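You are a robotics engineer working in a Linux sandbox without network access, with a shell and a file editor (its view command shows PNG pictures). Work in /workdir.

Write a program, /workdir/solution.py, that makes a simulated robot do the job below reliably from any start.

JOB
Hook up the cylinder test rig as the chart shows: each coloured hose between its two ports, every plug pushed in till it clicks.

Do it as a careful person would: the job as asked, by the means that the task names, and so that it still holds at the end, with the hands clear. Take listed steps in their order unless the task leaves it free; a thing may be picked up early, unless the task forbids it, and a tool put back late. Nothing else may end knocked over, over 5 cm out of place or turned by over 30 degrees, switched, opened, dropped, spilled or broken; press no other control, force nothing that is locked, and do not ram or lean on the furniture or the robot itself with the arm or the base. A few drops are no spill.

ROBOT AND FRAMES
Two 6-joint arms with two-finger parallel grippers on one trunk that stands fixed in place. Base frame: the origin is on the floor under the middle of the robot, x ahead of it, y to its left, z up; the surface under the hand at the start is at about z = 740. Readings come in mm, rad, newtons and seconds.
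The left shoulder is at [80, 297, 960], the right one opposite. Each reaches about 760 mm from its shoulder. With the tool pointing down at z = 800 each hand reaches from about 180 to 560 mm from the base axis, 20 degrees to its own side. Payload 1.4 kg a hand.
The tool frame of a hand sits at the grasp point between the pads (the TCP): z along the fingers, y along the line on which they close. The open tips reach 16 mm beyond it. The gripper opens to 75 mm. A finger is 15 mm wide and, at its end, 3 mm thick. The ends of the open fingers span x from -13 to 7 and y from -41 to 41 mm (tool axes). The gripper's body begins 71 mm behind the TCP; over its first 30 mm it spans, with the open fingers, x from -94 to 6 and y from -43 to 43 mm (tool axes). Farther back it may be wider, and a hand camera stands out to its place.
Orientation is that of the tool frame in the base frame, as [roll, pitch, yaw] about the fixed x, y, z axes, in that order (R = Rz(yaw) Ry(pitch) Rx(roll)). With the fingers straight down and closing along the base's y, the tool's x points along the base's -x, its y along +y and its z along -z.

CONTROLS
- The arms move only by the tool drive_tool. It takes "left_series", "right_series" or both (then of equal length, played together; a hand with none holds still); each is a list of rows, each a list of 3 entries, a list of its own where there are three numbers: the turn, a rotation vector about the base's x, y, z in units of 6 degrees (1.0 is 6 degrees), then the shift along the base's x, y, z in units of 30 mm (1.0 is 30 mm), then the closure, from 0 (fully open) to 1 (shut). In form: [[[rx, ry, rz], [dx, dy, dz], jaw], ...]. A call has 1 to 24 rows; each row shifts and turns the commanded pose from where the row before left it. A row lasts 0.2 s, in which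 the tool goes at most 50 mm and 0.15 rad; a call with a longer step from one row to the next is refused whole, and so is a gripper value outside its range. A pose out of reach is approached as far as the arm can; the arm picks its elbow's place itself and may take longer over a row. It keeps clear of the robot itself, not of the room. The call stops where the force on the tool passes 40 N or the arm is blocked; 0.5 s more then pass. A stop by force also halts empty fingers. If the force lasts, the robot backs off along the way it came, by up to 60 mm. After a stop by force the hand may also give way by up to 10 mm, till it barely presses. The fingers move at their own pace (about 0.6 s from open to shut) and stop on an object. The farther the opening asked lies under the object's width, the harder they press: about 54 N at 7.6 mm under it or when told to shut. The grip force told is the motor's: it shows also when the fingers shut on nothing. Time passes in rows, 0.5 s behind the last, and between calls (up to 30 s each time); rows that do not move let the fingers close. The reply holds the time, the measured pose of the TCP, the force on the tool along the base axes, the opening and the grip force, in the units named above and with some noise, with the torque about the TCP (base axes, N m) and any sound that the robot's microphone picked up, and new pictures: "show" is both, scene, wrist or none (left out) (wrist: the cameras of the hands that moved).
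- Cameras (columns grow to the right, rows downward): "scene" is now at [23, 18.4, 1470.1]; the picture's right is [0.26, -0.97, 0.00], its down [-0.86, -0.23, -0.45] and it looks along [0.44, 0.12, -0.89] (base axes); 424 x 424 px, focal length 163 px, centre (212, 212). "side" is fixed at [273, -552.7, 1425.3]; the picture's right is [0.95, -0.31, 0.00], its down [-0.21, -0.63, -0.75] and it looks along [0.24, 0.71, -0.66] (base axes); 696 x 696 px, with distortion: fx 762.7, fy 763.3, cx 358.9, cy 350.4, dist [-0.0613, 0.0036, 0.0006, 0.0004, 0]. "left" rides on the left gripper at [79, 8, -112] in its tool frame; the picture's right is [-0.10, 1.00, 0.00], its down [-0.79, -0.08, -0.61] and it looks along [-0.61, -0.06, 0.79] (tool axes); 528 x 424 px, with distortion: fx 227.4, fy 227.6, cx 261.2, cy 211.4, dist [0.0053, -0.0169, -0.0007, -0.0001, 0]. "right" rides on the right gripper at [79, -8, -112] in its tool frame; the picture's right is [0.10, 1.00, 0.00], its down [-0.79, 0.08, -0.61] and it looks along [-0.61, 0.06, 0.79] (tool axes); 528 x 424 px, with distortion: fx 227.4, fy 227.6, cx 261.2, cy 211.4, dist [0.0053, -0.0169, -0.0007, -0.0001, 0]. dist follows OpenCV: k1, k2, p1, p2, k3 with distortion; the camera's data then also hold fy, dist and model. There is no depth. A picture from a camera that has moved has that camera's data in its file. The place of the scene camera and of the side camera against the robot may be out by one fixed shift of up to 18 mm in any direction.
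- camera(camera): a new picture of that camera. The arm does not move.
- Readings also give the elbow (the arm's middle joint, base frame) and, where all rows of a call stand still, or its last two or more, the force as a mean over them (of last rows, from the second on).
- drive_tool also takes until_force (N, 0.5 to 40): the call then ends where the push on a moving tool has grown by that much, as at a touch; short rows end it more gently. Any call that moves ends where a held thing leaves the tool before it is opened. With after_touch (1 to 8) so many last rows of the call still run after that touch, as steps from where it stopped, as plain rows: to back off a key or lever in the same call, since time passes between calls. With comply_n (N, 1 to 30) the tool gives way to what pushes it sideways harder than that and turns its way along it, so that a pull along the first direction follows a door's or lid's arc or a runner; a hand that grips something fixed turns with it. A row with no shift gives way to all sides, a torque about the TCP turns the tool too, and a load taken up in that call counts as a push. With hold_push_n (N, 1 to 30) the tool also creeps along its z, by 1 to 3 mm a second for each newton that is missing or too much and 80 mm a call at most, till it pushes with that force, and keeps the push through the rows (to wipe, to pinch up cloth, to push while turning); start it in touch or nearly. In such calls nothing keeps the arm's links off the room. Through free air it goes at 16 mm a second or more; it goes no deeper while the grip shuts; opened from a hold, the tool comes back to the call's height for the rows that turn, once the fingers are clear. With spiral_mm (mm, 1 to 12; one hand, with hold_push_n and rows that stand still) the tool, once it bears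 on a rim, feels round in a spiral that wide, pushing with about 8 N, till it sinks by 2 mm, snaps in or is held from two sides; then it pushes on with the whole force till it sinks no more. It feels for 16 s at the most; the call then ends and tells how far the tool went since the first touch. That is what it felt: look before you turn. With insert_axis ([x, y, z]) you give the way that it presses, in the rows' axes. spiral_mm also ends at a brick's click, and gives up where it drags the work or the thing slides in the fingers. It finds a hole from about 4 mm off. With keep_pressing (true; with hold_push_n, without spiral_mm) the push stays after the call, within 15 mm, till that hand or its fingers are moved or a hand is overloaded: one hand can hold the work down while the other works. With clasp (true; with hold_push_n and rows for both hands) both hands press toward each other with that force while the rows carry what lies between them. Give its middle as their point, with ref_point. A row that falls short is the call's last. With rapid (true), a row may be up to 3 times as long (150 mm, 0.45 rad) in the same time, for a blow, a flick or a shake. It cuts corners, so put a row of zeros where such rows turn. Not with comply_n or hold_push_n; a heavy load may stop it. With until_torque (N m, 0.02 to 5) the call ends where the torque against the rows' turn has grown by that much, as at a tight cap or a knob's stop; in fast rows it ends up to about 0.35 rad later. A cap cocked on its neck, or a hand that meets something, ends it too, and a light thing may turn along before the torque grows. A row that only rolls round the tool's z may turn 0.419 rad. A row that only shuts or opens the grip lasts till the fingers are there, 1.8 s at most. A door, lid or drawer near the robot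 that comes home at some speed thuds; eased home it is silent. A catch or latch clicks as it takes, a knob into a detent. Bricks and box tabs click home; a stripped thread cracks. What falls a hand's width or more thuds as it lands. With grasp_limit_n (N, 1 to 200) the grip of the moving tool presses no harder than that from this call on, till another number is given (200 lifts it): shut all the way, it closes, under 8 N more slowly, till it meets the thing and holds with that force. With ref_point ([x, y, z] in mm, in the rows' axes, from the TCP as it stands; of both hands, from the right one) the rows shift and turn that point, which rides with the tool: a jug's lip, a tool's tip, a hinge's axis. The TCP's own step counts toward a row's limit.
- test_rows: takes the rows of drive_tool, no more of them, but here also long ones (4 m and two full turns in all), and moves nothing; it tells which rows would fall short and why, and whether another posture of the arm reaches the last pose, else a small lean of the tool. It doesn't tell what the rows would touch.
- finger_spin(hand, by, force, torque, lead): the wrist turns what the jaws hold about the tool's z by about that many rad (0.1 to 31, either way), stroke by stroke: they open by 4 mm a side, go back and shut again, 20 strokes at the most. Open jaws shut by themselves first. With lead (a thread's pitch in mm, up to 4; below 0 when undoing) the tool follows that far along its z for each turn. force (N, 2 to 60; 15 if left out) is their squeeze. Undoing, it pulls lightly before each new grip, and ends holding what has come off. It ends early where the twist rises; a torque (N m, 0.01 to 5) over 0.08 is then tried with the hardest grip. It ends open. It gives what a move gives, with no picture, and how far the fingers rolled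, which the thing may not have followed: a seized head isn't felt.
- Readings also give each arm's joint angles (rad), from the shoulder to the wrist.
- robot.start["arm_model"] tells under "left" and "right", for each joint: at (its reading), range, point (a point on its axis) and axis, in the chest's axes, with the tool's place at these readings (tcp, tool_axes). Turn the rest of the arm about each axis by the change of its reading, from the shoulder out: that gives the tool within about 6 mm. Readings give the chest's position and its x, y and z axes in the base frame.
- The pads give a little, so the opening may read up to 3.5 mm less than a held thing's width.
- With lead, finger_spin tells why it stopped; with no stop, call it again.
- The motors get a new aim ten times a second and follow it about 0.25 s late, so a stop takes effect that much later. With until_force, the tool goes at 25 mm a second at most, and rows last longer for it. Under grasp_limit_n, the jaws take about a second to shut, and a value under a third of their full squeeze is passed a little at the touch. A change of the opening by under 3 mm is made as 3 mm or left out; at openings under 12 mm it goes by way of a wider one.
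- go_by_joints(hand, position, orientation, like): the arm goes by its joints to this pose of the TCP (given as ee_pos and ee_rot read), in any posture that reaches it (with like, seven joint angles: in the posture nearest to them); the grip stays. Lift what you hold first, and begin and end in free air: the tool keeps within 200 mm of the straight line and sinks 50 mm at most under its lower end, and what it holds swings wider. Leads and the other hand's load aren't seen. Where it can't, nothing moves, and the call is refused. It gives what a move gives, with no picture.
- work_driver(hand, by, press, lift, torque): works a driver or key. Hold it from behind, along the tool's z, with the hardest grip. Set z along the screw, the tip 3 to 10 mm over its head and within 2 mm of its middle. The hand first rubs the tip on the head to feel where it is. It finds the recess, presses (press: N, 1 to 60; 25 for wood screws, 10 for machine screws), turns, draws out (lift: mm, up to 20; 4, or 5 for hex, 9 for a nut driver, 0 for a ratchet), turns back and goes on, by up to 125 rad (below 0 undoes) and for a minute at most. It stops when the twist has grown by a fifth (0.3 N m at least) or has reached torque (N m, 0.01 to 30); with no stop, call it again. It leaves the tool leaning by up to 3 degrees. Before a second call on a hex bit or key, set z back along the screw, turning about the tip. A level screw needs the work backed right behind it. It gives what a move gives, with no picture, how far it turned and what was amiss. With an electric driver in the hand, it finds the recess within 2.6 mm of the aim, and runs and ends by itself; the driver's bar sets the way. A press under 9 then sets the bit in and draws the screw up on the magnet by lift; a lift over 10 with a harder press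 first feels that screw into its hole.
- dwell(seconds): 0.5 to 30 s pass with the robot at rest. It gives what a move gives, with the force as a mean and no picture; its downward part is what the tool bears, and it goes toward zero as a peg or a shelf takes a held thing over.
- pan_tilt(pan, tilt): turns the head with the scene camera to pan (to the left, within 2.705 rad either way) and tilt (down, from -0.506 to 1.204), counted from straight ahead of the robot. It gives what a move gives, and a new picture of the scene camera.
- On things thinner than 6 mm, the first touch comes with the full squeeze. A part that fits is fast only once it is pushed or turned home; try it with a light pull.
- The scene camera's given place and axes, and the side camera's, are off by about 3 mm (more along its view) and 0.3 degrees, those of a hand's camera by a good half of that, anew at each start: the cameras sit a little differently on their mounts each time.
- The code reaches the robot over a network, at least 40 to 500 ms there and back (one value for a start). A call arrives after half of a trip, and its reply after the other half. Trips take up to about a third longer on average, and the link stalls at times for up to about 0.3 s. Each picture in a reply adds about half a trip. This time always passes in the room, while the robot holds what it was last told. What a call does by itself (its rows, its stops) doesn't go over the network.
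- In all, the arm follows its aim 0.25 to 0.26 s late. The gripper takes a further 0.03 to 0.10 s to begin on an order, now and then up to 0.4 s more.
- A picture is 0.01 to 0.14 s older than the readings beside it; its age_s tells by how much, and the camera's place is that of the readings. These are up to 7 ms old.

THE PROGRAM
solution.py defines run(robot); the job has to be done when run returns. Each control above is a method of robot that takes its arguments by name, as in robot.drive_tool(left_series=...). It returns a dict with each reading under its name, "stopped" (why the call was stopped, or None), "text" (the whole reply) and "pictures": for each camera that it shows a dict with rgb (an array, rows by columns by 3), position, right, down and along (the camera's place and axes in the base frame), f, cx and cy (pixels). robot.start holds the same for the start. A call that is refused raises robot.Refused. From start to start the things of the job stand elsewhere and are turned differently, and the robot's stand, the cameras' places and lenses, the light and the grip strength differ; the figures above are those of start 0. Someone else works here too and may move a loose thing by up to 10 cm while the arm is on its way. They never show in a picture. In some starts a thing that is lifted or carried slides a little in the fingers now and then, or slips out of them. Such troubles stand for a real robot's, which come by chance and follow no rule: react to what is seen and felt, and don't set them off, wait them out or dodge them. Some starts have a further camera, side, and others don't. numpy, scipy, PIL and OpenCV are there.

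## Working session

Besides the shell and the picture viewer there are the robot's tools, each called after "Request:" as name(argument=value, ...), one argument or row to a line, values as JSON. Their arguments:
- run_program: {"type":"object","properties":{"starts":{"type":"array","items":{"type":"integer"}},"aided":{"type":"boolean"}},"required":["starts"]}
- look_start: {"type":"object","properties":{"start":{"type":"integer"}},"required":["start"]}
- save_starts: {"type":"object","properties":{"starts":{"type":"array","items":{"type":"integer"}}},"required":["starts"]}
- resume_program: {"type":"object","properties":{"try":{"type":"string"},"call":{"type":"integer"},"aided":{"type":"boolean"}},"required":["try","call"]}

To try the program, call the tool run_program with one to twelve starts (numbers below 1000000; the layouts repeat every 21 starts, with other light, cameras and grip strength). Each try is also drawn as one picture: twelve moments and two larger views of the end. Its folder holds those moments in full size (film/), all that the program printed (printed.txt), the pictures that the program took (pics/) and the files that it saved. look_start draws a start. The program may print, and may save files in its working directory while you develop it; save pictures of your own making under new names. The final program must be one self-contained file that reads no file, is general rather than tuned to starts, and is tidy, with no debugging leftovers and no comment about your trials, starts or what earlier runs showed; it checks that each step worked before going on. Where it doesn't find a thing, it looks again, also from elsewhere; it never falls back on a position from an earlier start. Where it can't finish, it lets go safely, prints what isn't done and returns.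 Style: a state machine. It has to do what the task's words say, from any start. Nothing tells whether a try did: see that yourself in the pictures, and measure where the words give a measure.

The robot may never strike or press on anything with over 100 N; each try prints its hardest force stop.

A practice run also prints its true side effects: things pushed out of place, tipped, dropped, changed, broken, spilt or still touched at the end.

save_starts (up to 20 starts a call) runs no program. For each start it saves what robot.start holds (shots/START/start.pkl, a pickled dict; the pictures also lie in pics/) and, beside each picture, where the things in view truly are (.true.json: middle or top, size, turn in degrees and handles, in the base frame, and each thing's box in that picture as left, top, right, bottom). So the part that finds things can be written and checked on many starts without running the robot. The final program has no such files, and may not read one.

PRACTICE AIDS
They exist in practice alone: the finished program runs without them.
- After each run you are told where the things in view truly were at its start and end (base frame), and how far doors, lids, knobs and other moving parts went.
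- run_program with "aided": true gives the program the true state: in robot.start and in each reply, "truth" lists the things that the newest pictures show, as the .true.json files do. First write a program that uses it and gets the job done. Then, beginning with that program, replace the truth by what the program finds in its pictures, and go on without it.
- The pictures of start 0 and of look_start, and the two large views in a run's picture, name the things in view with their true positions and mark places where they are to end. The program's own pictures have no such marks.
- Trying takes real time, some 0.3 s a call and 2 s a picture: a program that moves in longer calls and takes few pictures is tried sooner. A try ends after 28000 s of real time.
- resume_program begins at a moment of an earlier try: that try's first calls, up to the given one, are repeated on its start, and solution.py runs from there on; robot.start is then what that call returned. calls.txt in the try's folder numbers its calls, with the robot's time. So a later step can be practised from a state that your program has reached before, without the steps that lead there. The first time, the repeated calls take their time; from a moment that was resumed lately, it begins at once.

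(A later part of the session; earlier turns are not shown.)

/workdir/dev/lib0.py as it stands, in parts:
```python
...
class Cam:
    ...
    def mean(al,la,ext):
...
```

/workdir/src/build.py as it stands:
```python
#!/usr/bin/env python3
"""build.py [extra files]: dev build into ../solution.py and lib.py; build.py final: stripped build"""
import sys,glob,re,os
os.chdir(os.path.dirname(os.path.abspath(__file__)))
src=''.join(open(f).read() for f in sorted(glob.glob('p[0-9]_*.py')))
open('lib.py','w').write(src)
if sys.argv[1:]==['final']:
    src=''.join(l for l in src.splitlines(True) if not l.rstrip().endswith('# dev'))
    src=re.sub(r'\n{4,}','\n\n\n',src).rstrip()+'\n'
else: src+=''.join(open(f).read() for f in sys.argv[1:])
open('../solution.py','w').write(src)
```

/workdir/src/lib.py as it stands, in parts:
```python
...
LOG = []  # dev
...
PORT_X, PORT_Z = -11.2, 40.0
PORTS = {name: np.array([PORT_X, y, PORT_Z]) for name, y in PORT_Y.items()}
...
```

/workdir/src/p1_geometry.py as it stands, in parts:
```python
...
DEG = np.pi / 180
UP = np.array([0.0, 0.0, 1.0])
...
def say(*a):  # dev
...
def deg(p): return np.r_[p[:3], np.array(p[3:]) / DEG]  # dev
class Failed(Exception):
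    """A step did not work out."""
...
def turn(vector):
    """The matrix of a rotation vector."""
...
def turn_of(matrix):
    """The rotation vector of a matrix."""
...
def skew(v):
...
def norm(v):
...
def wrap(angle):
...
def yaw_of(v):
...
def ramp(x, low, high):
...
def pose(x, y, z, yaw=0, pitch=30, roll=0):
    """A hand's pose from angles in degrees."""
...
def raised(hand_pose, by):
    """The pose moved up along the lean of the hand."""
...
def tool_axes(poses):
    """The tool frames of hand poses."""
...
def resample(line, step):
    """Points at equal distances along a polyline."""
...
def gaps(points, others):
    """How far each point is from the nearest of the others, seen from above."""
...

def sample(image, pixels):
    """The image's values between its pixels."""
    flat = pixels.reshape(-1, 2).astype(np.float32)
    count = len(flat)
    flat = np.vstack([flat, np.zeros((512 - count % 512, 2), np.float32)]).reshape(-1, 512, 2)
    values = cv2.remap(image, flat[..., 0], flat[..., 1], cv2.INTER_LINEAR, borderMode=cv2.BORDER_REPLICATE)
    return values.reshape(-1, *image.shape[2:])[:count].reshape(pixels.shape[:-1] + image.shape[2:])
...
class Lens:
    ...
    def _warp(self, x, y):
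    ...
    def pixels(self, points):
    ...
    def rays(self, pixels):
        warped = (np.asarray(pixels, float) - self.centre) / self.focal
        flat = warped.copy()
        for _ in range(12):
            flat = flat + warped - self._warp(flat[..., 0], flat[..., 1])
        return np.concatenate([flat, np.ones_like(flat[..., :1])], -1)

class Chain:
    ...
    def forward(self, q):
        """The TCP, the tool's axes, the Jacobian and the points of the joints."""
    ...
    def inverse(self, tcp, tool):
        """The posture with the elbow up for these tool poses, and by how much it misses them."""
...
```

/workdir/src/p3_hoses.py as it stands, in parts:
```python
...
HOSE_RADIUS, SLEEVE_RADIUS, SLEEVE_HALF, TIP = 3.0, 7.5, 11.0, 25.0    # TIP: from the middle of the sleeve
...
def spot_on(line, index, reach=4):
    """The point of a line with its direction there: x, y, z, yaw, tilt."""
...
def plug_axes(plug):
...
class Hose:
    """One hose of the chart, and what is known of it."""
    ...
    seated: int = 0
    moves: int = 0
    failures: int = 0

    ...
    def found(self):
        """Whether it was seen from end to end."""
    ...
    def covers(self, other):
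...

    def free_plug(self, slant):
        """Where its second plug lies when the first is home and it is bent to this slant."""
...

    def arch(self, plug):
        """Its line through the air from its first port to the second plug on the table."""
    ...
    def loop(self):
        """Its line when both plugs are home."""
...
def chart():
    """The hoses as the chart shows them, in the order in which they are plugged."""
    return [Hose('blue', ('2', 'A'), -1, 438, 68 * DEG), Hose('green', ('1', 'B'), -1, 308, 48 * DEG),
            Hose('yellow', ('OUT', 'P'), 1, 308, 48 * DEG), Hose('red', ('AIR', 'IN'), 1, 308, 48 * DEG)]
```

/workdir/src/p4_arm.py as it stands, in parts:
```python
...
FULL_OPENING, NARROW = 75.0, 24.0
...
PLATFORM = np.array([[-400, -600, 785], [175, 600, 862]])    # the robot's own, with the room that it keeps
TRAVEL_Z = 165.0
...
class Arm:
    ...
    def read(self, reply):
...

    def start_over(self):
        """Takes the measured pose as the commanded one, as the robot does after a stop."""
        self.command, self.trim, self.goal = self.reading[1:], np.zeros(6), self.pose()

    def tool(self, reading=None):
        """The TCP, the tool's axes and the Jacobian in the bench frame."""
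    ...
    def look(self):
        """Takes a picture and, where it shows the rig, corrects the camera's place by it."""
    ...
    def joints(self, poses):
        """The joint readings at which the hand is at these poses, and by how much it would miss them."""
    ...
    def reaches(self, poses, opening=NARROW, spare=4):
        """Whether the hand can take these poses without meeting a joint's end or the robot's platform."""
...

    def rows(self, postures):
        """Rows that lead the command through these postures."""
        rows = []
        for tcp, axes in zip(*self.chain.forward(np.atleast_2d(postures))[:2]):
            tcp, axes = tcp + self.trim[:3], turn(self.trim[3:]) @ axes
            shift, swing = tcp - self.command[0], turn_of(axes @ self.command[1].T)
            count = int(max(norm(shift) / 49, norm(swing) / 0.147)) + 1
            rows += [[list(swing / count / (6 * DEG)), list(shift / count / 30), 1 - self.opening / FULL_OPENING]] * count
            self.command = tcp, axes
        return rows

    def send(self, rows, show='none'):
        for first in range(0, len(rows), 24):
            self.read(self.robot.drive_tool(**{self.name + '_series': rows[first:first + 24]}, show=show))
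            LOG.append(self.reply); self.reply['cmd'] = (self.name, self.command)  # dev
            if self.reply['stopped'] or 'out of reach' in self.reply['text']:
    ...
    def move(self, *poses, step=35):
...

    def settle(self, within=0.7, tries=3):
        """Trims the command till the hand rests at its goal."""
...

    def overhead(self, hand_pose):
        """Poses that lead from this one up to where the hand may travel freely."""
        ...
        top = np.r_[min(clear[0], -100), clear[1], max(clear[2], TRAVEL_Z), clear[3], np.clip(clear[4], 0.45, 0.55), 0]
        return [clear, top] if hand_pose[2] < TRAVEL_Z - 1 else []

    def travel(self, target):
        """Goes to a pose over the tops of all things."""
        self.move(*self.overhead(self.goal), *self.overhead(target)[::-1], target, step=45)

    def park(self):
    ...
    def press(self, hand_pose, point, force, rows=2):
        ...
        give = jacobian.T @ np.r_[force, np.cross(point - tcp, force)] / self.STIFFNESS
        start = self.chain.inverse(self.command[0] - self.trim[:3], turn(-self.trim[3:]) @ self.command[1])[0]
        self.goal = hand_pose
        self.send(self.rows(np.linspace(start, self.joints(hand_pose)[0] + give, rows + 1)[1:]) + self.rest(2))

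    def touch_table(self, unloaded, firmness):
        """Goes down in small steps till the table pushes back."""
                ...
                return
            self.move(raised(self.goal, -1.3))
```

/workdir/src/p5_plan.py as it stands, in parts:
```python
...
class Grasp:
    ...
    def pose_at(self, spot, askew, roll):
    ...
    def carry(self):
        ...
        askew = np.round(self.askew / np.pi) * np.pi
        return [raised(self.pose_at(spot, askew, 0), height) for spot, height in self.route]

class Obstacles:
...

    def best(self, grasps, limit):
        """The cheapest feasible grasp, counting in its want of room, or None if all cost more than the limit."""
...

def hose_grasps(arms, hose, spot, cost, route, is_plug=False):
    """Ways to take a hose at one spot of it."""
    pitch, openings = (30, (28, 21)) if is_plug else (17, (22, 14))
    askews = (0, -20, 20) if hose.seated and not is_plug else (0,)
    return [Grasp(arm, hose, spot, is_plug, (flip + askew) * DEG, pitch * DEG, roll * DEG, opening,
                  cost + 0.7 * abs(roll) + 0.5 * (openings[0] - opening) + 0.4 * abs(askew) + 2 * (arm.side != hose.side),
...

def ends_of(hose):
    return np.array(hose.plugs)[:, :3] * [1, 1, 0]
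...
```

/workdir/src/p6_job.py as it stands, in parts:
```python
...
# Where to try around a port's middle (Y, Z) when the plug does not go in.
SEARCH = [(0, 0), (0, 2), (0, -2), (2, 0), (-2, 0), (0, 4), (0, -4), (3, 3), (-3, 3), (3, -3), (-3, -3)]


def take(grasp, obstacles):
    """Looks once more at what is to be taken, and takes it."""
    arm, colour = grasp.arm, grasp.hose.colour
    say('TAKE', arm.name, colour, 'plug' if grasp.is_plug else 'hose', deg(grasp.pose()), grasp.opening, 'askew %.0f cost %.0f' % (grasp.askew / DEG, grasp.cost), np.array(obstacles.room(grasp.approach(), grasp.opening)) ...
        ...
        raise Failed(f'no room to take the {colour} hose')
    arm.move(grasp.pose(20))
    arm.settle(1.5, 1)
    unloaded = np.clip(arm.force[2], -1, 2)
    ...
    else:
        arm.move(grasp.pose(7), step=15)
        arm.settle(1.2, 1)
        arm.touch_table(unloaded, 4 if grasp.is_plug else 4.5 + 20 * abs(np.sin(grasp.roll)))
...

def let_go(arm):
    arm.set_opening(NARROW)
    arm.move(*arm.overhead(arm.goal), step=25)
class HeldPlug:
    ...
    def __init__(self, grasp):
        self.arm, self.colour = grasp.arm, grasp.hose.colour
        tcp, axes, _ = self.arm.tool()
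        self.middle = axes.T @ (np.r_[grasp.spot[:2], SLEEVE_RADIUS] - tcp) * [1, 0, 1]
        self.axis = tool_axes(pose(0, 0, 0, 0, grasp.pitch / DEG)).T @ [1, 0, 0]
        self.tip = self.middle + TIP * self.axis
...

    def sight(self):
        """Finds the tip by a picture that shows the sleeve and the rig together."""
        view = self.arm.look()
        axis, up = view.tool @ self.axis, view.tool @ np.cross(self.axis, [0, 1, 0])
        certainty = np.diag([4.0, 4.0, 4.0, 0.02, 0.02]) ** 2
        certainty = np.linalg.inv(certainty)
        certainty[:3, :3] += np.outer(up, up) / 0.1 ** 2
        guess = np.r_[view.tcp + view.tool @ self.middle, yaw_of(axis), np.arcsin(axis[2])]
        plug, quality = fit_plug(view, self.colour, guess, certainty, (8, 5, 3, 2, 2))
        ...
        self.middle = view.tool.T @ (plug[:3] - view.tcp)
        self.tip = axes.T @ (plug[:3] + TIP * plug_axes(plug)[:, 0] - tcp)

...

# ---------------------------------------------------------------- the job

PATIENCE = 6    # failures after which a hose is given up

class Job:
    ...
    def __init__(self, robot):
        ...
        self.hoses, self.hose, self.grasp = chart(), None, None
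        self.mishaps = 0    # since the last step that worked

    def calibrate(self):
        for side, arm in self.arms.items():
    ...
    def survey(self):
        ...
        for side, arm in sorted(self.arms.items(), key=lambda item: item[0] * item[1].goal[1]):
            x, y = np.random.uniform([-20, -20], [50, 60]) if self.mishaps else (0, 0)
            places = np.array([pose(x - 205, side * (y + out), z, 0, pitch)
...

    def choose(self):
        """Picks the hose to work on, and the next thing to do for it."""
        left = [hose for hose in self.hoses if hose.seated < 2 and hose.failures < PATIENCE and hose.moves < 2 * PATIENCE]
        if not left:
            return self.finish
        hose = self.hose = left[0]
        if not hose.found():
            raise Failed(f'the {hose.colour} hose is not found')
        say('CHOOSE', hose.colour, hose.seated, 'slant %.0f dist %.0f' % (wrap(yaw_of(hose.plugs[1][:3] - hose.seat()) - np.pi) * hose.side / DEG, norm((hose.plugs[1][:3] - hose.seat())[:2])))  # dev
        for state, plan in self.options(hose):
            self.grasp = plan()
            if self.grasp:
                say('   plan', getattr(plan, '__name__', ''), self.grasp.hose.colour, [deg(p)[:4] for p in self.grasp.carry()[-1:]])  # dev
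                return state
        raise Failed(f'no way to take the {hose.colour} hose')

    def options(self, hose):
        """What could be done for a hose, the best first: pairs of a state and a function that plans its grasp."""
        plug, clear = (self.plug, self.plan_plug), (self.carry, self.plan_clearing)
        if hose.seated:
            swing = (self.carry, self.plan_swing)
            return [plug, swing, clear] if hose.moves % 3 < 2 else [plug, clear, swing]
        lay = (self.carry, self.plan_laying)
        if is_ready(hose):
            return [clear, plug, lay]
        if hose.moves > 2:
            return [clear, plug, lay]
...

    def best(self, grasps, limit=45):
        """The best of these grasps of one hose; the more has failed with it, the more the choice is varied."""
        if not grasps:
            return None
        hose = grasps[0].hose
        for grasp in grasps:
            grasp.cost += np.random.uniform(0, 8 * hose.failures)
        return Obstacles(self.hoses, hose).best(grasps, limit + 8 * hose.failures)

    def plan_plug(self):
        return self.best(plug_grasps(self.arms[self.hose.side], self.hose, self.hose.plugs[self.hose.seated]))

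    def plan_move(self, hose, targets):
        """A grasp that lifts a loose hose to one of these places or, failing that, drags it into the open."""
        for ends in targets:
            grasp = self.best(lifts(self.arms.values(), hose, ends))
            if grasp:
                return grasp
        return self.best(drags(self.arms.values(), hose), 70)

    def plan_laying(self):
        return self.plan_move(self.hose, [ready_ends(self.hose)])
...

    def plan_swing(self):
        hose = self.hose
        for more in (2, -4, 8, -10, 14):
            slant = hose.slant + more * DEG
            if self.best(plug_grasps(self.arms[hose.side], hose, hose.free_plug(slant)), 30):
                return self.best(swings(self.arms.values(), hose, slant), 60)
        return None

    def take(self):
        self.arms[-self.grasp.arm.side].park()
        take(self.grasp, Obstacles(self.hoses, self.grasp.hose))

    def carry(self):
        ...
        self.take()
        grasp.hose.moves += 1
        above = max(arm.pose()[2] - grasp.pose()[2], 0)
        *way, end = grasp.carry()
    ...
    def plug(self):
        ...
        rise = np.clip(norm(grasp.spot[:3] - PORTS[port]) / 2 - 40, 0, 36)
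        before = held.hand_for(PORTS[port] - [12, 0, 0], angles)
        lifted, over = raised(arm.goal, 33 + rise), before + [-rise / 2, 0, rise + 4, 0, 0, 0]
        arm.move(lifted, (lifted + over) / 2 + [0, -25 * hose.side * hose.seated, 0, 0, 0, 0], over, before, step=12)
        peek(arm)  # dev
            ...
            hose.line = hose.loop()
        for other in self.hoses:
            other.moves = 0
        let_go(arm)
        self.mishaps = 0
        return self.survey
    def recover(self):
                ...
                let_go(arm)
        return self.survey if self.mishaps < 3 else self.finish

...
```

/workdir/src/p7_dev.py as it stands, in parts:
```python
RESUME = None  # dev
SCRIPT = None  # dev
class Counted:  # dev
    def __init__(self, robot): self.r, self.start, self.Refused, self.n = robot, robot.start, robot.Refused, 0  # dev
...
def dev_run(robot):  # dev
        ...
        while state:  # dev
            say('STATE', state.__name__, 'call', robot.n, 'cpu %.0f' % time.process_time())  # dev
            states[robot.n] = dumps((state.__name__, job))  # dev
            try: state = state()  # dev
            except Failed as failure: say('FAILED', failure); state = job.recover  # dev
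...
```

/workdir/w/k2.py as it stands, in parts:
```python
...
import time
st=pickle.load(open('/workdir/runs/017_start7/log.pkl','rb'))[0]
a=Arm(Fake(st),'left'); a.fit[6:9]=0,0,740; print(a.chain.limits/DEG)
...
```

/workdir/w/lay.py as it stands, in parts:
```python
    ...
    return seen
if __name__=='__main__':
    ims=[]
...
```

```bash
cd /workdir/src; mkdir -p ../old; cp -r /workdir/src ../old/src_020; python3 - <<'E'
import re
def sub(f,a,b,n=1):
    s=open(f).read(); assert s.count(a)>=1,(f,a); open(f,'w').write(s.replace(a,b) if n==0 else s.replace(a,b,n))
def cut(f,a,b,new):
    s=open(f).read(); i=s.index(a); j=s.index(b,i) if b else len(s); open(f,'w').write(s[:i]+new+s[j:])
f='p4_arm.py'
cut(f,'    def start_over(self):','    def tool(self','''    def start_over(self):
        """Takes the measured pose as the commanded one, as the robot does after a stop."""
        self.aim, self.goal = self.chain.inverse(*self.reading[1:])[0], self.pose()

''')
cut(f,'    def rows(self','    def send(','''    def rows(self, postures):
        """Rows that lead the command through these postures."""
        postures, rows = np.vstack([self.aim, postures]), []
        tcps, axes = self.chain.forward(postures)[:2]
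        for shift, swing in zip(np.diff(tcps, axis=0), turn_of(axes[1:] @ axes[:-1].swapaxes(1, 2))):
            count = int(max(norm(shift) / 49, norm(swing) / 0.147)) + 1
            rows += [[list(swing / count / (6 * DEG)), list(shift / count / 30), 1 - self.opening / FULL_OPENING]] * count
        self.aim = postures[-1]
        return rows

''')
sub(f,"self.reply['cmd'] = (self.name, self.command)","self.reply['cmd'] = (self.name, self.aim)")
cut(f,'    def settle(self','    def overhead(','''    def steer(self, target, point=(0, 0, 0)):
        """Trims a point of the tool onto a place by the three big joints alone, since those of the wrist stick."""
        tcp, axes, jacobian = self.tool()
        aim, lever = self.aim, axes @ point
        step = np.linalg.solve((jacobian[:3] - skew(lever) @ jacobian[3:])[:, :3], target - tcp - lever)
        self.send(self.rows(aim + np.r_[step, 0, 0, 0]) + self.rest(1))
        self.aim = aim
        say('   steer', self.tool()[0] + self.tool()[1] @ point - target, 'was', tcp + lever - target, 'F', self.force)  # dev

    def settle(self, within):
        if norm(self.pose()[:3] - self.goal[:3]) > within:
            self.steer(self.goal[:3])

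''')
sub(f,'''all things."""
        self.move(''','''all things."""
        self.start_over()
        self.move(''')
sub(f,"if hand_pose[2] < TRAVEL_Z - 1 else []","if hand_pose[2] < TRAVEL_Z - 8 else []")
cut(f,"        start = self.chain.inverse(self.command","    def touch_table",'''        self.goal = hand_pose
        self.send(self.rows(np.linspace(self.aim, self.joints(hand_pose)[0] + give, rows + 1)[1:]) + self.rest(2))

''')
sub(f,"raised(self.goal, -1.3)","raised(self.goal, -1.6)")

f='p1_geometry.py'
sub(f,'def sample(image','''def flat(points):
    """Places on the table as complex numbers."""
    return points[..., 0] + 1j * points[..., 1]


def unit(way):
    return way / np.abs(way)


def apart(places, others):
    """The least distance between two sets of places."""
    return np.abs(places[..., :, None] - others[..., None, :]).min((-1, -2))


def sample(image''')
s=open(f).read()
s=s.replace('''    flat = pixels.reshape(-1, 2).astype(np.float32)
    count = len(flat)
    flat = np.vstack([flat, np.zeros((512 - count % 512, 2), np.float32)]).reshape(-1, 512, 2)
    values = cv2.remap(image, flat[..., 0], flat[..., 1],''','''    listed = pixels.reshape(-1, 2).astype(np.float32)
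    count = len(listed)
    listed = np.vstack([listed, np.zeros((512 - count % 512, 2), np.float32)]).reshape(-1, 512, 2)
    values = cv2.remap(image, listed[..., 0], listed[..., 1],''')
s=s.replace('''        flat = warped.copy()
        for _ in range(12):
            flat = flat + warped - self._warp(flat[..., 0], flat[..., 1])
        return np.concatenate([flat, np.ones_like(flat[..., :1])], -1)''','''        plain = warped.copy()
        for _ in range(12):
            plain = plain + warped - self._warp(plain[..., 0], plain[..., 1])
        return np.concatenate([plain, np.ones_like(plain[..., :1])], -1)''')
open(f,'w').write(s)

f='p3_hoses.py'
cut(f,'    def free_plug(self','    def arch(self','''    def track(self):
        """Its places on the table: the first plug's tip and sleeve, the hose, the second plug's sleeve and tip."""
        first, second = (flat(plug) + np.exp(1j * plug[3]) * np.array([TIP, 0]) for plug in self.plugs)
        return np.r_[first, flat(self.line[np.linspace(0.09, 0.91, 26).__mul__(len(self.line)).astype(int)]), second[::-1]]

    def slant_of(self, way):
        return np.angle(-way) * self.side

    def landing(self, slant):
        """Where its second plug lies, and the way it points, when the first is home and it is bent to this slant."""
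        way = -np.exp(1j * self.side * slant)
        return flat(self.seat()) + (self.length * (1 - slant ** 2 / 10) - 5) * way, -np.exp(1.55j * self.side * slant)

    def free_plug(self, slant):
        place, way = self.landing(slant)
        return np.array([place.real, place.imag, SLEEVE_RADIUS, np.angle(way), 0])

'''.replace("np.linspace(0.09, 0.91, 26).__mul__(len(self.line)).astype(int)","np.linspace(12, len(self.line) - 13, 26).astype(int)"))
sub(f,"    moves: int = 0\n","")
cut(f,"    return [Hose('blue'",None,'''    return [Hose('green', ('1', 'B'), -1, 308, 44 * DEG), Hose('yellow', ('OUT', 'P'), 1, 308, 44 * DEG),
            Hose('blue', ('2', 'A'), -1, 438, 68 * DEG), Hose('red', ('AIR', 'IN'), 1, 308, 44 * DEG)]
''')

f='p5_plan.py'
sub(f,'''        return [raised(self.pose_at(spot, askew, 0), height) for spot, height in self.route]''',
'''        return [raised(self.pose_at(spot, askew, self.roll * max(1 - step / 4, 0)), height)
                for step, (spot, height) in enumerate(self.route)]''')
cut(f,'def ends_of(hose)',None,'''DRAG_HEIGHT, DRAG_STEPS = 32.0, 6
WORK_Y = (-305.0, 340.0)
EDGE_X = -250.0    # nothing is laid nearer to the table's edge


def trailing(start, end, far):
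    """The ways from the hand to the far end of a hose, while the hand takes it from start to end."""
    length, ways = np.abs(far - start), []
    for share in np.linspace(0, 1, DRAG_STEPS):
        hand = start + share * (end - start)
        ways.append(unit(far - hand))
        far = hand + length * ways[-1]
    return np.array(np.broadcast_arrays(*ways))


def under_loops(hoses):
    """Places all over the part of the table that lies under these hoses once they are plugged."""
    places = [np.array([1000j])]
    for hose in hoses:
        middle = flat(hose.seat(0) + hose.seat(1)) / 2
        places += [middle + share * (flat(hose.loop())[::7] - middle) for share in (0.5, 1)]
    return np.concatenate(places)


def crowding(place, way, tracks):
    zone = place[..., None] + way[..., None] * np.array([20, 0, -25])
    return sum(ramp(apart(zone, track), 42, 20) for track in tracks)


def awkwardness(arm, place, way, tracks, loops):
    """How hard it would be to take plugs at these places that point these ways: 0 if easy, from 1 on impossible."""
    hand, reached = place - 12 * way, 0
    for back, more in ((0, 0), (14, 8 * DEG)):
        yaw = wrap(np.angle(way) + 0.6 * arm.side) - 0.6 * arm.side
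        poses = np.broadcast_arrays(hand.real - back, hand.imag, 15, yaw + more * np.sign(yaw), 33 * DEG, 0)
        reached = reached + arm.reaches(np.stack(poses, -1)) / 2
    zone = place[..., None] + way[..., None] * np.array([15, -20, -55])
    return (1 - reached + ramp(place.real, -60, -35) + ramp(place.real, EDGE_X - 10, EDGE_X - 50)
            + crowding(place, way, tracks) + ramp(apart(zone, loops), 55, 25))


class Outlook:
    """What stands in the way of plugging the hoses that are left, in their order, and which drag would help most."""
    WEIGHTS = (1.0, 0.35, 0.3, 0.25)

    def __init__(self, arms, hoses, left, at_hand):
        self.arms, self.left, self.at_hand = arms, left, at_hand    # at_hand: whether the next plug can be taken
        self.plugged = [hose for hose in hoses if hose.seated == 2]
        self.tracks = {hose: hose.track() for hose in left}
        self.present = self.total(self.tracks, None)

    def trouble(self, hose, tracks, dragged):
        """For one hose, when those before it are plugged and those after it lie along these tracks."""
        turn_, arm, track = self.left.index(hose), self.arms[hose.side], tracks[hose]
        later, loops = self.left[turn_ + 1:], under_loops(self.plugged + self.left[:turn_])
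        others, first, second = [tracks[other] for other in later], track[..., 1], track[..., -2]
        best, best_way = hose.landing(np.array(hose.slant))
        if hose.seated:
            return crowding(second, unit(track[-1] - second), others) + crowding(best, best_way, others)
        taking = awkwardness(arm, first, unit(track[..., 0] - first), others, loops)
        if turn_ == 0 and hose is not dragged:
            taking = 0 if self.at_hand else 1 + taking
        seat = flat(hose.seat())
        place, way = hose.landing(np.minimum(hose.slant_of(trailing(first, seat, second)[-1]), hose.slant))
        swept = second[..., None] + np.linspace(0, 1, 9) * (place - second)[..., None]
        total = taking + awkwardness(arm, place, way, others, loops) + 0.3 * crowding(best, best_way, others)
        for other in later:
            on_top = not hose.covers(other) if other is dragged else other.covers(hose)
            total = total + 0.8 * on_top * ramp(apart(track, tracks[other]), 28, 12)
            total = total + 0.7 * ramp(apart(swept, tracks[other]), 25, 12)
        return total + (np.abs(first - (seat - 50 + 65j * hose.side)) + np.abs(second - best)) / 900

    def total(self, tracks, dragged):
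        return sum(weight * self.trouble(hose, tracks, dragged) for weight, hose in zip(self.WEIGHTS, self.left))

    def drags(self, hose):
        """Ways to drag a loose hose by a spot near one of its ends: each with its cost, its route, and if by a plug."""
        track, loops, drags = self.tracks[hose], under_loops(self.plugged), []
        edge = max(EDGE_X, PLATFORM[1, 0] + 45 - self.arms[hose.side].fit[6])
        grid = (np.arange(-55, edge, -18)[:, None] + 1j * np.arange(*WORK_Y, 20)).ravel()
        grid = grid[apart(grid[:, None], loops) > 35]
        for end, from_end in product((0, -1), (0, 55, 75, 100, 130, 160, 200)):
            if from_end > 0.55 * hose.length:
                continue
            spot = spot_on(hose.line[::1 + 2 * end], (from_end + 18) // 3) if from_end else hose.plugs[end]
            grip, far = flat(spot), flat(hose.plugs[~end])
            targets = grid[(np.abs(grid - grip) > 28) & (np.abs(grid - grip) < 230)]
            swings_ = trailing(grip, targets, far) / unit(far - grip)
            tracks = targets[:, None] + swings_[-1][:, None] * (track - grip)
            ends, ends_now = tracks[:, [1, -2]], track[[1, -2]]
            kept = ((ends.real > np.minimum(edge, ends_now.real - 5)) & (ends.real < np.maximum(-40, ends_now.real + 3))
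                    & (ends.imag > np.minimum(WORK_Y[0], ends_now.imag - 5))
                    & (ends.imag < np.maximum(WORK_Y[1], ends_now.imag + 5))).all(1)
            if not kept.any():
                continue
            targets, swings_ = targets[kept], swings_[:, kept]
            costs = 40 * (self.total({**self.tracks, hose: tracks[kept]}, hose) - self.present)
            costs += np.abs(targets - grip) / 50 + 8 * (from_end / 130) ** 2
            costs += sum(14 * ramp(gaps(spot, other.line), 260, 120) for other in self.left if other.covers(hose))
            for _ in range(3):
                best = costs.argmin()
                places = np.linspace(grip, targets[best], DRAG_STEPS)
                route = [(np.array([place.real, place.imag, spot[2], spot[3] + np.angle(swing), 0]), DRAG_HEIGHT)
                         for place, swing in zip(places, swings_[:, best])]
                drags.append((costs[best], hose, route + [(route[-1][0], 2)], from_end == 0))
                costs[np.abs(targets - targets[best]) < 30] = np.inf
        return drags


def swings(arms, hose, slant):
    """Ways to take a hose whose first plug is home and bend it till the second lies at this slant."""
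    now = hose.slant_of(flat(hose.plugs[1][:3] - hose.seat()))
    arches = [hose.arch(hose.free_plug(between)) for between in np.linspace(now, slant, 4)]
    grasps = []
    for rest in range(60, int(0.65 * hose.length), 15):
        spots = [spot_on(line, int(len(line) * (1 - rest / hose.length))) for line in [hose.line] + arches[1:]]
        route = [(spot, 28) for spot in spots] + [(spots[-1], 2)]
        grasps += hose_grasps(arms, hose, abs(rest - 80) / 10, route, False)
    return grasps
'''.replace('turn_','rank').replace('swings_','turns'))
sub(f,"def hose_grasps(arms, hose, spot, cost, route, is_plug=False):","def hose_grasps(arms, hose, cost, route, is_plug):")
sub(f,'"""Ways to take a hose at one spot of it."""','"""Ways to take a hose at the first spot of a route."""')
sub(f,"return [Grasp(arm, hose, spot, is_plug, (flip","return [Grasp(arm, hose, route[0][0], is_plug, (flip")

f='p6_job.py'
sub(f,'''    arm.move(grasp.pose(20))
    arm.settle(1.5, 1)''','''    arm.move(grasp.pose(20))
    arm.settle(1.5)''')
sub(f,'''        arm.move(grasp.pose(7), step=15)
        arm.settle(1.2, 1)''','''        arm.move(grasp.pose(6), step=15)
        arm.settle(1.5)''')
cut(f,"        tcp, axes, _ = self.arm.tool()\n        self.middle = axes.T","        self.axis =",'''        taken = np.r_[self.arm.pose()[:2], grasp.pose()[2:]]    # the table sets the height better than the readings
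        self.middle = tool_axes(taken).T @ (np.r_[grasp.spot[:2], SLEEVE_RADIUS] - taken[:3]) * [1, 0, 1]
''')
cut(f,'    def sight(self):',"        guess = np.r_[view.tcp",'''    def sight(self):
        """Finds the tip by a picture that shows the sleeve and the rig together; gives the line of sight to it."""
        view = self.arm.look()
        axis, up = view.tool @ self.axis, view.tool @ np.cross(self.axis, [0, 1, 0])
        certainty = np.diag(np.array([6.0, 6.0, 6.0, 0.02, 0.02]) ** -2)
        certainty[:3, :3] += np.outer(up - 0.7 * axis, up - 0.7 * axis) / 0.1 ** 2    # the picture tells no distance
''')
cut(f,"        self.tip = axes.T @ (plug[:3] + TIP","# ---------------------------------------------------------------- the job",'''        tip = plug[:3] + TIP * plug_axes(plug)[:, 0]
        self.tip = axes.T @ (tip - tcp)
        return (tip - view.place) / (tip - view.place)[0]

    def press(self, aim, force, rows=2):
        """Pushes along the port's axis, or pulls; gives how deep in the port the tip is."""
        arm, tip = self.arm, self.tip_place()
        arm.press(self.hand_for(np.r_[tip[0] + 2 * np.sign(force), aim[1:]], arm.goal[3:]), tip, np.array([force, 0, 0]), rows)
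        say('   press', force, 'depth %.1f' % (self.tip_place()[0] - PORT_X + 0.3 * arm.force[0]), 'tip', self.tip_place() - aim, deg(self.arm.pose())[3:], 'F', self.arm.force, 'w', self.arm.width, [l for l in self.arm.reply['text'].split('\\n') if 'heard' in l])  # dev
        return self.tip_place()[0] - PORT_X + GIVE * arm.force[0]

    def push_home(self, aim):
        """Pushes harder and harder, unless the tip stands no deeper than at a miss; tells whether it snapped."""
        for force in (4, 9, FEELING_FORCE, 18, 22, 25, 28, 31):
            depth = self.press(aim, force)
            if 'snap' in self.arm.reply['text']:
                return True
            if force == FEELING_FORCE:
                self.depths.append(depth)
                if len(self.depths) > 1 and depth < min(self.depths) + 3.5:
                    break
        return False

    def plug_into(self, port, angles):
        arm = self.arm
        for y, z in SEARCH:
            aim = PORTS[port] + [0, y, z]
            arm.move(self.hand_for(aim - [11, 0, -2], angles), step=10)

            # Along the line of sight the tip meets the hole even if its distance is misjudged.
            sight = self.sight()
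            for depth in (-7, -4.5, -2, 0, 2, 4):
                arm.steer(aim + depth * sight, self.tip)
            arm.start_over()
            say('   aim', port, (y, z), 'tip', self.tip_place() - aim, sight)  # dev
            snapped = self.push_home(aim)
            self.press(aim, 8, 3)
            seated = self.press(aim, 0, 3)
            if snapped and self.press(aim, -5, 3) > seated - 4:
                self.press(aim, 0)
                return
        raise Failed(f'the {self.colour} plug does not go into port {port}')


''')
sub(f,"self.arm, self.colour = grasp.arm, grasp.hose.colour\n        taken","self.arm, self.colour, self.depths = grasp.arm, grasp.hose.colour, []\n        taken")
cut(f,"SEARCH = ","\n\ndef take",'''SEARCH = [(0, 0), (0, -2), (0, 2), (2, 0), (-2, 0), (0, 0), (0, -4), (0, 4)]
FEELING_FORCE = 14    # takes a plug up to the latch
GIVE = 0.3            # mm for each newton: how far the arm bends beyond what its readings show
''')
sub(f,"PATIENCE = 6    # failures after which a hose is given up","PATIENCE = 8    # failures after which a hose is given up")
sub(f,"        self.mishaps = 0    # since the last step that worked\n","        self.mishaps = 0    # since the last step that worked\n        self.moves = 0      # of hoses, since the last plug went in\n")
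sub(f,"np.random.uniform([-20, -20], [50, 60])","np.random.uniform([-15, -20], [20, 50])")
cut(f,'    def choose(self):','    def best(self','''    def choose(self):
        """Picks the hose to work on, and the next thing to do for it."""
        left = [hose for hose in self.hoses if hose.seated < 2 and hose.failures < PATIENCE]
        if not left:
            return self.finish
        hose = self.hose = left[0]
        if not hose.found():
            raise Failed(f'the {hose.colour} hose is not found')
        say('CHOOSE', hose.colour, hose.seated, 'slant %.0f dist %.0f' % (hose.slant_of(flat(hose.plugs[1][:3] - hose.seat())) / DEG, norm((hose.plugs[1][:3] - hose.seat())[:2])))  # dev
        left = [other for other in left if other.found()]
        plug = self.best(plug_grasps(self.arms[hose.side], hose, hose.plugs[hose.seated]))
        if plug and (hose.seated or self.moves >= 6):
            self.grasp = plug
        elif self.moves >= 10:
            self.grasp, self.moves = None, 6
        elif hose.seated:
            plans = (self.plan_swing, lambda: self.plan_drag(left, False))
            self.grasp = plans[self.moves % 3 == 2]() or plans[self.moves % 3 != 2]()
        else:
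            self.grasp = self.plan_drag(left, plug is not None) or plug
        if not self.grasp:
            raise Failed(f'no way to take the {hose.colour} hose')
        say('   plan', 'plug' if self.grasp is plug else 'move', self.grasp.hose.colour, deg(self.grasp.spot)[[0, 1, 3]], [deg(s)[[0, 1, 3]] for s, _ in self.grasp.route[-1:]], 'cost %.0f' % self.grasp.cost)  # dev
        return self.plug if self.grasp is plug else self.carry

''')
cut(f,'    def best(self','    def plan_swing','''    def best(self, grasps, limit=45):
        """The best of these grasps of one hose; the more has failed, the more the choice is varied."""
        if not grasps:
            return None
        for grasp in grasps:
            grasp.cost += np.random.uniform(-4, 4) * self.mishaps
        return Obstacles(self.hoses, grasps[0].hose).best(grasps, limit + 6 * self.mishaps)

    def plan_drag(self, left, at_hand):
        """The drag of a loose hose that helps most; one that helps little only if the next plug can't be taken."""
        outlook, best, limit = Outlook(self.arms, self.hoses, left, at_hand), None, -14 if at_hand else 40
        drags = [drag for hose in left if not hose.seated for drag in outlook.drags(hose)]
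        say('   outlook', at_hand, ['%s %.1f' % (h.colour[0], outlook.trouble(h, outlook.tracks, None)) for h in left])  # dev
        for cost, hose, route, is_plug in sorted(drags, key=lambda drag: drag[0]):
            if cost < limit:
                grasp = self.best(hose_grasps(self.arms.values(), hose, cost, route, is_plug), limit)
                if grasp and grasp.cost < limit:
                    best, limit = grasp, grasp.cost
        return best

''')
sub(f,"        grasp.hose.moves += 1\n","        self.moves += 1\n")
sub(f,'''        for other in self.hoses:
            other.moves = 0
        let_go(arm)
        self.mishaps = 0''','''        let_go(arm)
        self.mishaps = self.moves = 0''')
sub(f,'''        arm.move(lifted, (lifted + over)''','''        over[3] += 0.25 * (lifted[3] - over[3]) * (1 - hose.seated)    # turned late, it pushes the free end out less
        arm.move(lifted, (lifted + over)''')
sub(f,"held.hand_for(PORTS[port] - [12, 0, 0], angles)","held.hand_for(PORTS[port] - [13, 0, -3], angles)")
sub(f,"return self.survey if self.mishaps < 3 else self.finish","return self.survey if self.hose else self.finish")
E
./build.py; cd ../w; cat > sim.py <<'E'
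# kinematic dry run of the planner
from off import *
from lay import layout,BGR
import time,sys,os
def setline(h,ends):
    ends=np.array(ends,float); ends[:,2]=3.5
    if -h.side*ends[0,1]>-h.side*ends[1,1]: ends=ends[::-1]
    u=(ends[1]-ends[0]); u/=norm(u); h.line=resample(np.array([ends[0]-20*u,ends[1]+20*u]),3.0); y=yaw_of(u)
    h.plugs=[np.r_[ends[0,:2],7.5,wrap(y+np.pi),0],np.r_[ends[1,:2],7.5,y,0]]; h.hidden=np.zeros((0,3))
def cover(job,over):
    for h in job.hoses:
        if h.seated<2: h.hidden=np.vstack([np.zeros((0,3))]+[h.line[gaps(h.line,o.line)<3] for o in job.hoses if o is not h and (over.get((o,h)) or o.seated and not h.seated)])
def drawjob(job,o,txt):
    im=np.full((130,250,3),255,np.uint8); px=lambda p:np.stack([125-p[...,1]/3,10-p[...,0]/3],-1).astype(np.int32)
    cv2.polylines(im,[px(np.array([[-6,300],[-6,-282]]))],False,(0,0,0),2); cv2.polylines(im,[px(np.array([[207-o[0],400],[207-o[0],-400]]))],False,(255,0,255),1)
    for h in job.hoses: cv2.polylines(im,[px(h.line)],False,BGR[h.colour[0]],2)
    cv2.putText(im,txt,(3,126),0,.4,(0,0,0)); cv2.rectangle(im,(0,0),(249,129),(0,0,0),1); return im
st=pickle.load(open('/workdir/runs/017_start7/log.pkl','rb'))[0]
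lib.say=(lambda *a:print(*a)) if os.environ.get('V') else lambda *a:None
NOISE=float(os.environ.get('N',0))
def sim(i,ims=None):
    job=Job(Fake(st)); L=layout(i); s=''; t=time.time(); n=0
    H={h.colour[0]:h for h in job.hoses}
    if os.environ.get('O'): job.hoses=[H[c] for c in os.environ['O']]
    for a in job.arms.values(): a.fit[6:9]=*ORI[i],740
    for h in job.hoses: setline(h,L[h.colour[0]])
    over={(H[a],H[b]):'byrg'.index(a)>'byrg'.index(b) for a in H for b in H if a!=b}
    if ims is not None: ims.append(drawjob(job,ORI[i],'%d'%i))
    for step in range(40):
        cover(job,over)
        try: state=job.choose()
        except Failed as e:
            s+=' FAIL'; job.mishaps+=1; job.hose.failures+=1
            if job.mishaps>2: break
            continue
        if state==job.finish: break
        g=job.grasp; h=g.hose; cov=[o.colour[0] for o in job.hoses if h.seated==0 and o.seated==0 and o.covers(h)]; job.mishaps=0
        crossed={o:gaps(h.line,o.line).min()<4 for o in job.hoses if o is not h}
        if state==job.plug:
            h.seated+=1; txt=h.colour[0].upper()+str(h.seated); job.moves=0
            if h.seated==1:
                sl=min(h.slant_of(trailing(flat(h.plugs[0]),flat(h.seat()),flat(h.plugs[1]))[-1]),h.slant)+np.random.randn()*NOISE*.3*DEG
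                h.plugs=[np.r_[h.seat(),0,0],h.free_plug(sl)]; h.line=h.arch(h.plugs[1])
            else: h.line=h.loop()
        else:
            job.moves+=1; tgt=g.route[-1][0]; n+=1
            if h.seated:
                sl=min(np.arange(20,90)*DEG,key=lambda a:gaps(tgt,h.arch(h.free_plug(a)))); h.plugs[1]=h.free_plug(min(sl,h.slant+4*DEG)); h.line=h.arch(h.plugs[1]); txt=h.colour[0]+'S'
            else:
                e=np.array([tgt[:3]+turn((tgt[3]-g.spot[3])*UP)@(p[:3]-g.spot[:3]) for p in h.plugs])+np.random.randn(2,3)*NOISE; e[:,2]=0; m=e.mean(0); e=m+(e-m)*(h.length+3)/norm(e[0]-e[1])
                d=[norm(p[:2]-g.spot[:2]) for p in h.plugs]; setline(h,e); txt='%s%d/%d'%(h.colour[0],1+np.argmin(d),min(d))
        for o in crossed:
            if not crossed[o]: over[h,o]=True; over[o,h]=False
        txt+=('_'+''.join(cov) if cov else '')+('r%d'%(g.roll/DEG) if g.roll else '')+(':%d'%g.cost if g.cost>9 else ''); s+=' '+txt
        if ims is not None: ims.append(drawjob(job,ORI[i],'%d %s'%(i,txt)))
    print(i,ORI[i],n,s,'%.0fs'%(time.time()-t),flush=True); return n
if __name__=='__main__':
    ims=[]
    print(sum(sim(i,ims) for i in (map(int,sys.argv[1:]) if sys.argv[1:] else range(21))))
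    if sys.argv[1:]: grid(ims,6)
E
OMP_NUM_THREADS=1 V=1 python3 sim.py 7
```

```text
CHOOSE green 0 slant 58 dist 351
   outlook False ['g 2.3', 'y 2.1', 'b 2.2', 'r 2.9']
   plan move green [-259.  -138.   -99.6] [array([ -73. , -205. ,  -68.4])] cost -87
CHOOSE green 0 slant 52 dist 270
   outlook True ['g 0.1', 'y 2.1', 'b 2.2', 'r 2.9']
   plan plug green [ -73.3 -204.4  -68.4] [] cost 0
CHOOSE green 1 slant 44 dist 285
   plan plug green [-227.1   69.9  111.8] [] cost 0
CHOOSE yellow 0 slant 69 dist 362
   outlook True ['y 1.0', 'b 2.2', 'r 2.9']
   plan move yellow [-136.3 -160.    73.6] [array([-217. , -145. ,   56.3])] cost -24
CHOOSE yellow 0 slant 55 dist 387
   outlook True ['y 0.3', 'b 2.2', 'r 2.9']
   plan plug yellow [-73.1  70.6  56.3] [] cost 4
CHOOSE yellow 1 slant 44 dist 285
   plan plug yellow [-227.1  -69.9 -111.8] [] cost 0
CHOOSE blue 0 slant 77 dist 400
   outlook True ['b 1.2', 'r 2.9']
   plan move blue [-115.   161.    80.2] [array([-235. ,  155. ,   95.7])] cost -31
CHOOSE blue 0 slant 61 dist 438
   outlook True ['b 0.3', 'r 2.9']
   plan plug blue [-190.9 -284.5  -84.3] [] cost 0
CHOOSE blue 1 slant 61 dist 383
   plan plug blue [-206.2  107.8   85. ] [] cost 0
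CHOOSE red 0 slant 91 dist 369
   outlook False ['r 3.9']
   plan move red [-17.  206.   89.8] [array([-73., 335.,  98.])] cost -119
CHOOSE red 0 slant 88 dist 237
   outlook True ['r 0.2']
   plan plug red [-72.9 334.5  98. ] [] cost 0
CHOOSE red 1 slant 44 dist 285
   plan plug red [-227.1   65.1 -111.8] [] cost 0
7 (490, -4) 4  g1/0 G1 G2 y2/52 Y1r-7 Y2 b2/0 B1 B2 r1/0r20 R1 R2 13s
4
```

```bash
cd /workdir/w; export OMP_NUM_THREADS=1; (O=gybr python3 sim.py > a.txt 2>&1 &) ; O=gryb timeout 570 python3 sim.py > b.txt 2>&1; sleep 5; cat a.txt; echo; cat b.txt
```

```text
0 (490, 96) 3  g1/0 y1/0 G1 G2 Y1 Y2 b2/157_r B1 B2 R1 R2 11s
1 (540, 46) 4  r1/52_g G1r-7:25 G2 y2/97_r b1/0 Y1 Y2 b2/157 B1 B2 R1 R2 14s
2 (540, -4) 3  G1 G2 r2/127 Y1r-7:14 Y2 b1/73r-7 B1 bS B2r-21:23 R1 R2 12s
3 (490, -104) 6  G1 G2 y1/52 y1/52 y2/128 Y1 Y2 r2/52 B1r-7:12 bS B2r-21:20 r1/0 R1 R2 21s
4 (440, 46) 3  r2/97r-7 b2/0_r G1:15 G2r7 b2/73 Y1r-21:33 Y2r-7 B1 B2r-7 R1 R2r-7 11s
5 (540, -54) 4  g2/52 r1/0 G1 G2 y2/127r7 Y1 Y2 b2/0_r B1 B2 R1 R2 15s
6 (490, -4) 3  g1/52 G1 G2 Y1 Y2 b2/73 b1/0 B1 B2r-7 R1 R2 15s
7 (490, -4) 4  g1/0 G1 G2 y2/52 Y1r-7 Y2 b2/0 B1 B2 r1/0r20 R1 R2 14s
8 (440, 46) 6  r2/97r-7 g1/127r-20 G1 G2r7 Y1r-21:10 Y2r-7 b2/97 b1/0_r r1/0 B1 bS B2r7 R1 R2r-7 23s
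9 (540, -4) 4  r1/0 G1r-7:18 G2 Y1 Y2 r1/0_b r2/0 B1r14:15 bS B2r-21:20 R1 R2 13s
10 (540, -104) 4  b2/97 y2/0 G1:15 G2 r2/52_b Y1r-7:11 Y2 B1 bS B2r-21:20 R1 R2 16s
11 (490, -4) 6  g1/0 g2/0 r1/73 G1 G2 Y1 Y2 b2/52_r b1/0_r b2/0 B1 B2 R1 R2 21s
12 (490, -4) 5  r2/97_g b1/0 y2/0 G1 G2 r2/0 Y1 Y2 B1 bS B2r-21:25 R1 R2 17s
13 (490, 46) 8  g1/0 r1/0 G1 G2 y2/0 b2/0_yr b1/0_y b2/0_y b1/0_y b2/0_y Y1_b Y2 B1r14 B2r-7 R1r-7 R2 17s
14 (490, 96) 3  r2/52 G1:15 G2 Y1 Y2 r1/152 B1r21:18 bS B2r-21:20 R1 R2 15s
15 (540, -104) 3  r1/0 G1 G2 y2/127 Y1 Y2 b2/157_r B1 B2 R1r-7 R2 14s
16 (540, -54) 4  g1/0 r2/0 b1/0 G1 G2 Y1 Y2 b2/0 B1 B2 R1 R2 13s
17 (540, 96) 4  g1/0 b2/0 G1 G2 y2/73 Y1 Y2 b2/52 B1r7 B2 R1 R2 14s
18 (540, 96) 5  r1/52_g g1/0 G1 G2 b2/127 y2/0 Y1 Y2 b2/0 B1 B2 R1r-7 R2 17s
19 (490, -54) 5  r1/0 G1 G2 y1/127r7 y1/0 y2/126 Y1 Y2 B1r21:30 bS B2r-21:20 R1 R2 22s
20 (440, -54) 5  g2/97 r1/52r-7 G1 G2r7 y1/154 Y1 Y2r-7 b2/0 b1/52 B1 B2r-7 R1 R2r-7 15s
92

0 (490, 96) 4  g1/0 y1/0 G1 G2 r2/97 R1 R2 Y1r-7 Y2 b2/157 B1 B2 13s
1 (540, 46) 4  r1/0_g G1r-7:25 G2 R1 R2 y2/127 b1/0 Y1 Y2 b2/157 B1 B2 12s
2 (540, -4) 4  r2/127 G1 G2 R1 R2 y2/127r7 Y1r7:14 Y2 b1/73r-7 b2/127 B1 B2 14s
3 (490, -104) 5  G1 G2 r1/52 R1 R2 y1/52 y2/52 y1/51 Y1 Y2 B1r-7:12 bS B2r-21:20 16s
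4 (440, 46) 5  r2/97r-7 G1:15 G2r7 b1/0 R1 R2r-7 y1/73r20 y2/126_b Y1 Y2r-7 B1 bS B2r7 19s
5 (540, -54) 5  g2/52 r1/0 G1 G2 b1/0_r R1 R2 y2/127r7 Y1r7:38 Y2 b2/157 B1 B2 18s
6 (490, -4) 6  g1/52 G1 G2 r2/0 y1/0 R1 R2 Y1 Y2 b2/0 b1/0r-20 b2/0r7 B1 B2 18s
7 (490, -4) 5  g1/0 G1 G2 r1/0r20 r2/128 y2/52 R1 R2 Y1 Y2 b2/157 B1 B2 18s
8 (440, 46) 7  g1/127r-20 r2/97_gr-7 G1 G2r7 R1 R2r-7 y1/127 y2/128 Y1 Y2r-7 b1/157 b1/52 b2/157 B1 B2 20s
9 (540, -4) 4  r1/0 G1r-7:18 G2 R1 R2 y1/154 y1/128 Y1 Y2 B1r14:15 bS B2r-21:20 16s
10 (540, -104) 3  b2/73 G1:15 G2 R1 R2 y2/0 Y1 Y2 b2/196 B1 B2 12s
11 (490, -4) 4  g1/0 r1/97 G1_r G2 R1 R2 Y1 Y2 b1/52 b2/157 B1 B2 16s
12 (490, -4) 4  r2/97_g b1/0 G1 G2 R1 R2 y2/127 Y1r14 Y2 b2/157 B1 B2 13s
13 (490, 46) 5  g1/0 b1/0 r1/0 G1 G2 y2/0 R1 R2 Y1 Y2 b2/157 B1 B2 13s
14 (490, 96) 2  G1:15 G2 R1 R2 y1/154r7 Y1 Y2 B1r21:18 bS B2r-21:20 12s
15 (540, -104) 5  y2/52 r1/0 G1 G2 R1 R2 y1/0_b y2/127 Y1 Y2 b2/157 B1 B2 16s
16 (540, -54) 5  g1/0 y2/0 G1 G2 R1 R2 y2/0 b2/0_y Y1 Y2 b2/0 B1r7 B2 13s
17 (540, 96) 3  g1/0 y2/0 G1 G2 R1 R2 Y1 Y2 b2/157 B1r14 B2 12s
18 (540, 96) 4  r1/52_g g1/0 y1/97 G1 G2 R1_y R2 Y1 Y2 b2/197 B1r7 B2 21s
19 (490, -54) 8  y1/127r7 r1/0 G1 G2 R1 R2 y1/0 y1/0 y1/0 y2/73 y1/0 Y1 Y2 B1r21:30 bS B2r-21:20 23s
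20 (440, -54) 7  g2/97 r1/52r-7 G1 G2r7 R1 R2r-7 y1/154 y1/73 y1/0 b1/0 Y1 Y2r-14:9 B1 bS B2r7 20s
99
```

```bash
cd /workdir/src; python3 - <<'E'
exec(open('/dev/stdin').read()) if 0 else None
def cut(f,a,b,new):
    s=open(f).read(); i=s.index(a); j=s.index(b,i) if b else len(s); open(f,'w').write(s[:i]+new+s[j:])
cut('p6_job.py','    def plan_swing','    def take(self)','''    def plan_swing(self):
        """A grasp that bends the half plugged hose till its second plug lies where it is easiest to take."""
        hose, arm = self.hose, self.arms[self.hose.side]
        slants = hose.slant + np.arange(4, -21, -2) * DEG
        tracks = [other.track() for other in self.hoses if not other.seated and other.found()]
        costs = awkwardness(arm, *hose.landing(slants), tracks, under_loops([h for h in self.hoses if h.seated == 2]))
        for slant in slants[np.argsort(costs + np.abs(slants - hose.slant))[:3]]:
            if self.best(plug_grasps(arm, hose, hose.free_plug(slant)), 30):
                return self.best(swings(self.arms.values(), hose, slant), 60)
        return None

''')
s=open('p7_dev.py').read()
s=s.replace("SCRIPT = None  # dev","SCRIPT = None  # dev\nUNTIL = lambda job, n: n > 1500  # dev")
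s=s.replace("            try: state = state()  # dev","            if UNTIL(job, robot.n): break  # dev\n            try: state = state()  # dev")
s=s.replace("'cpu %.0f' % time.process_time())","'cpu %.0f' % time.process_time(), 't %.0f' % (LOG[-1]['time_s'] if LOG else 0), time.strftime('%H:%M:%S'))")
open('p7_dev.py','w').write(s)
E
cat > ../w/ed.py <<'E'
def sub(f,a,b):
    f='/workdir/src/'+f; s=open(f).read(); assert s.count(a)==1,(f,a,s.count(a)); open(f,'w').write(s.replace(a,b))
def cut(f,a,b,new):
    f='/workdir/src/'+f; s=open(f).read(); i=s.index(a); j=s.index(b,i) if b else len(s); open(f,'w').write(s[:i]+new+s[j:])
E
echo "UNTIL = lambda job, n: n > 170 or job.hoses[0].seated == 2" > e1.py; ./build.py e1.py; cd ../w;  OMP_NUM_THREADS=1 python3 sim.py 9
```

```text
9 (540, -4) 4  r1/0 G1r-7:18 G2 Y1 Y2 r1/0_b r2/0 B1r14:15 bS B2 R1 R2 14s
4
```

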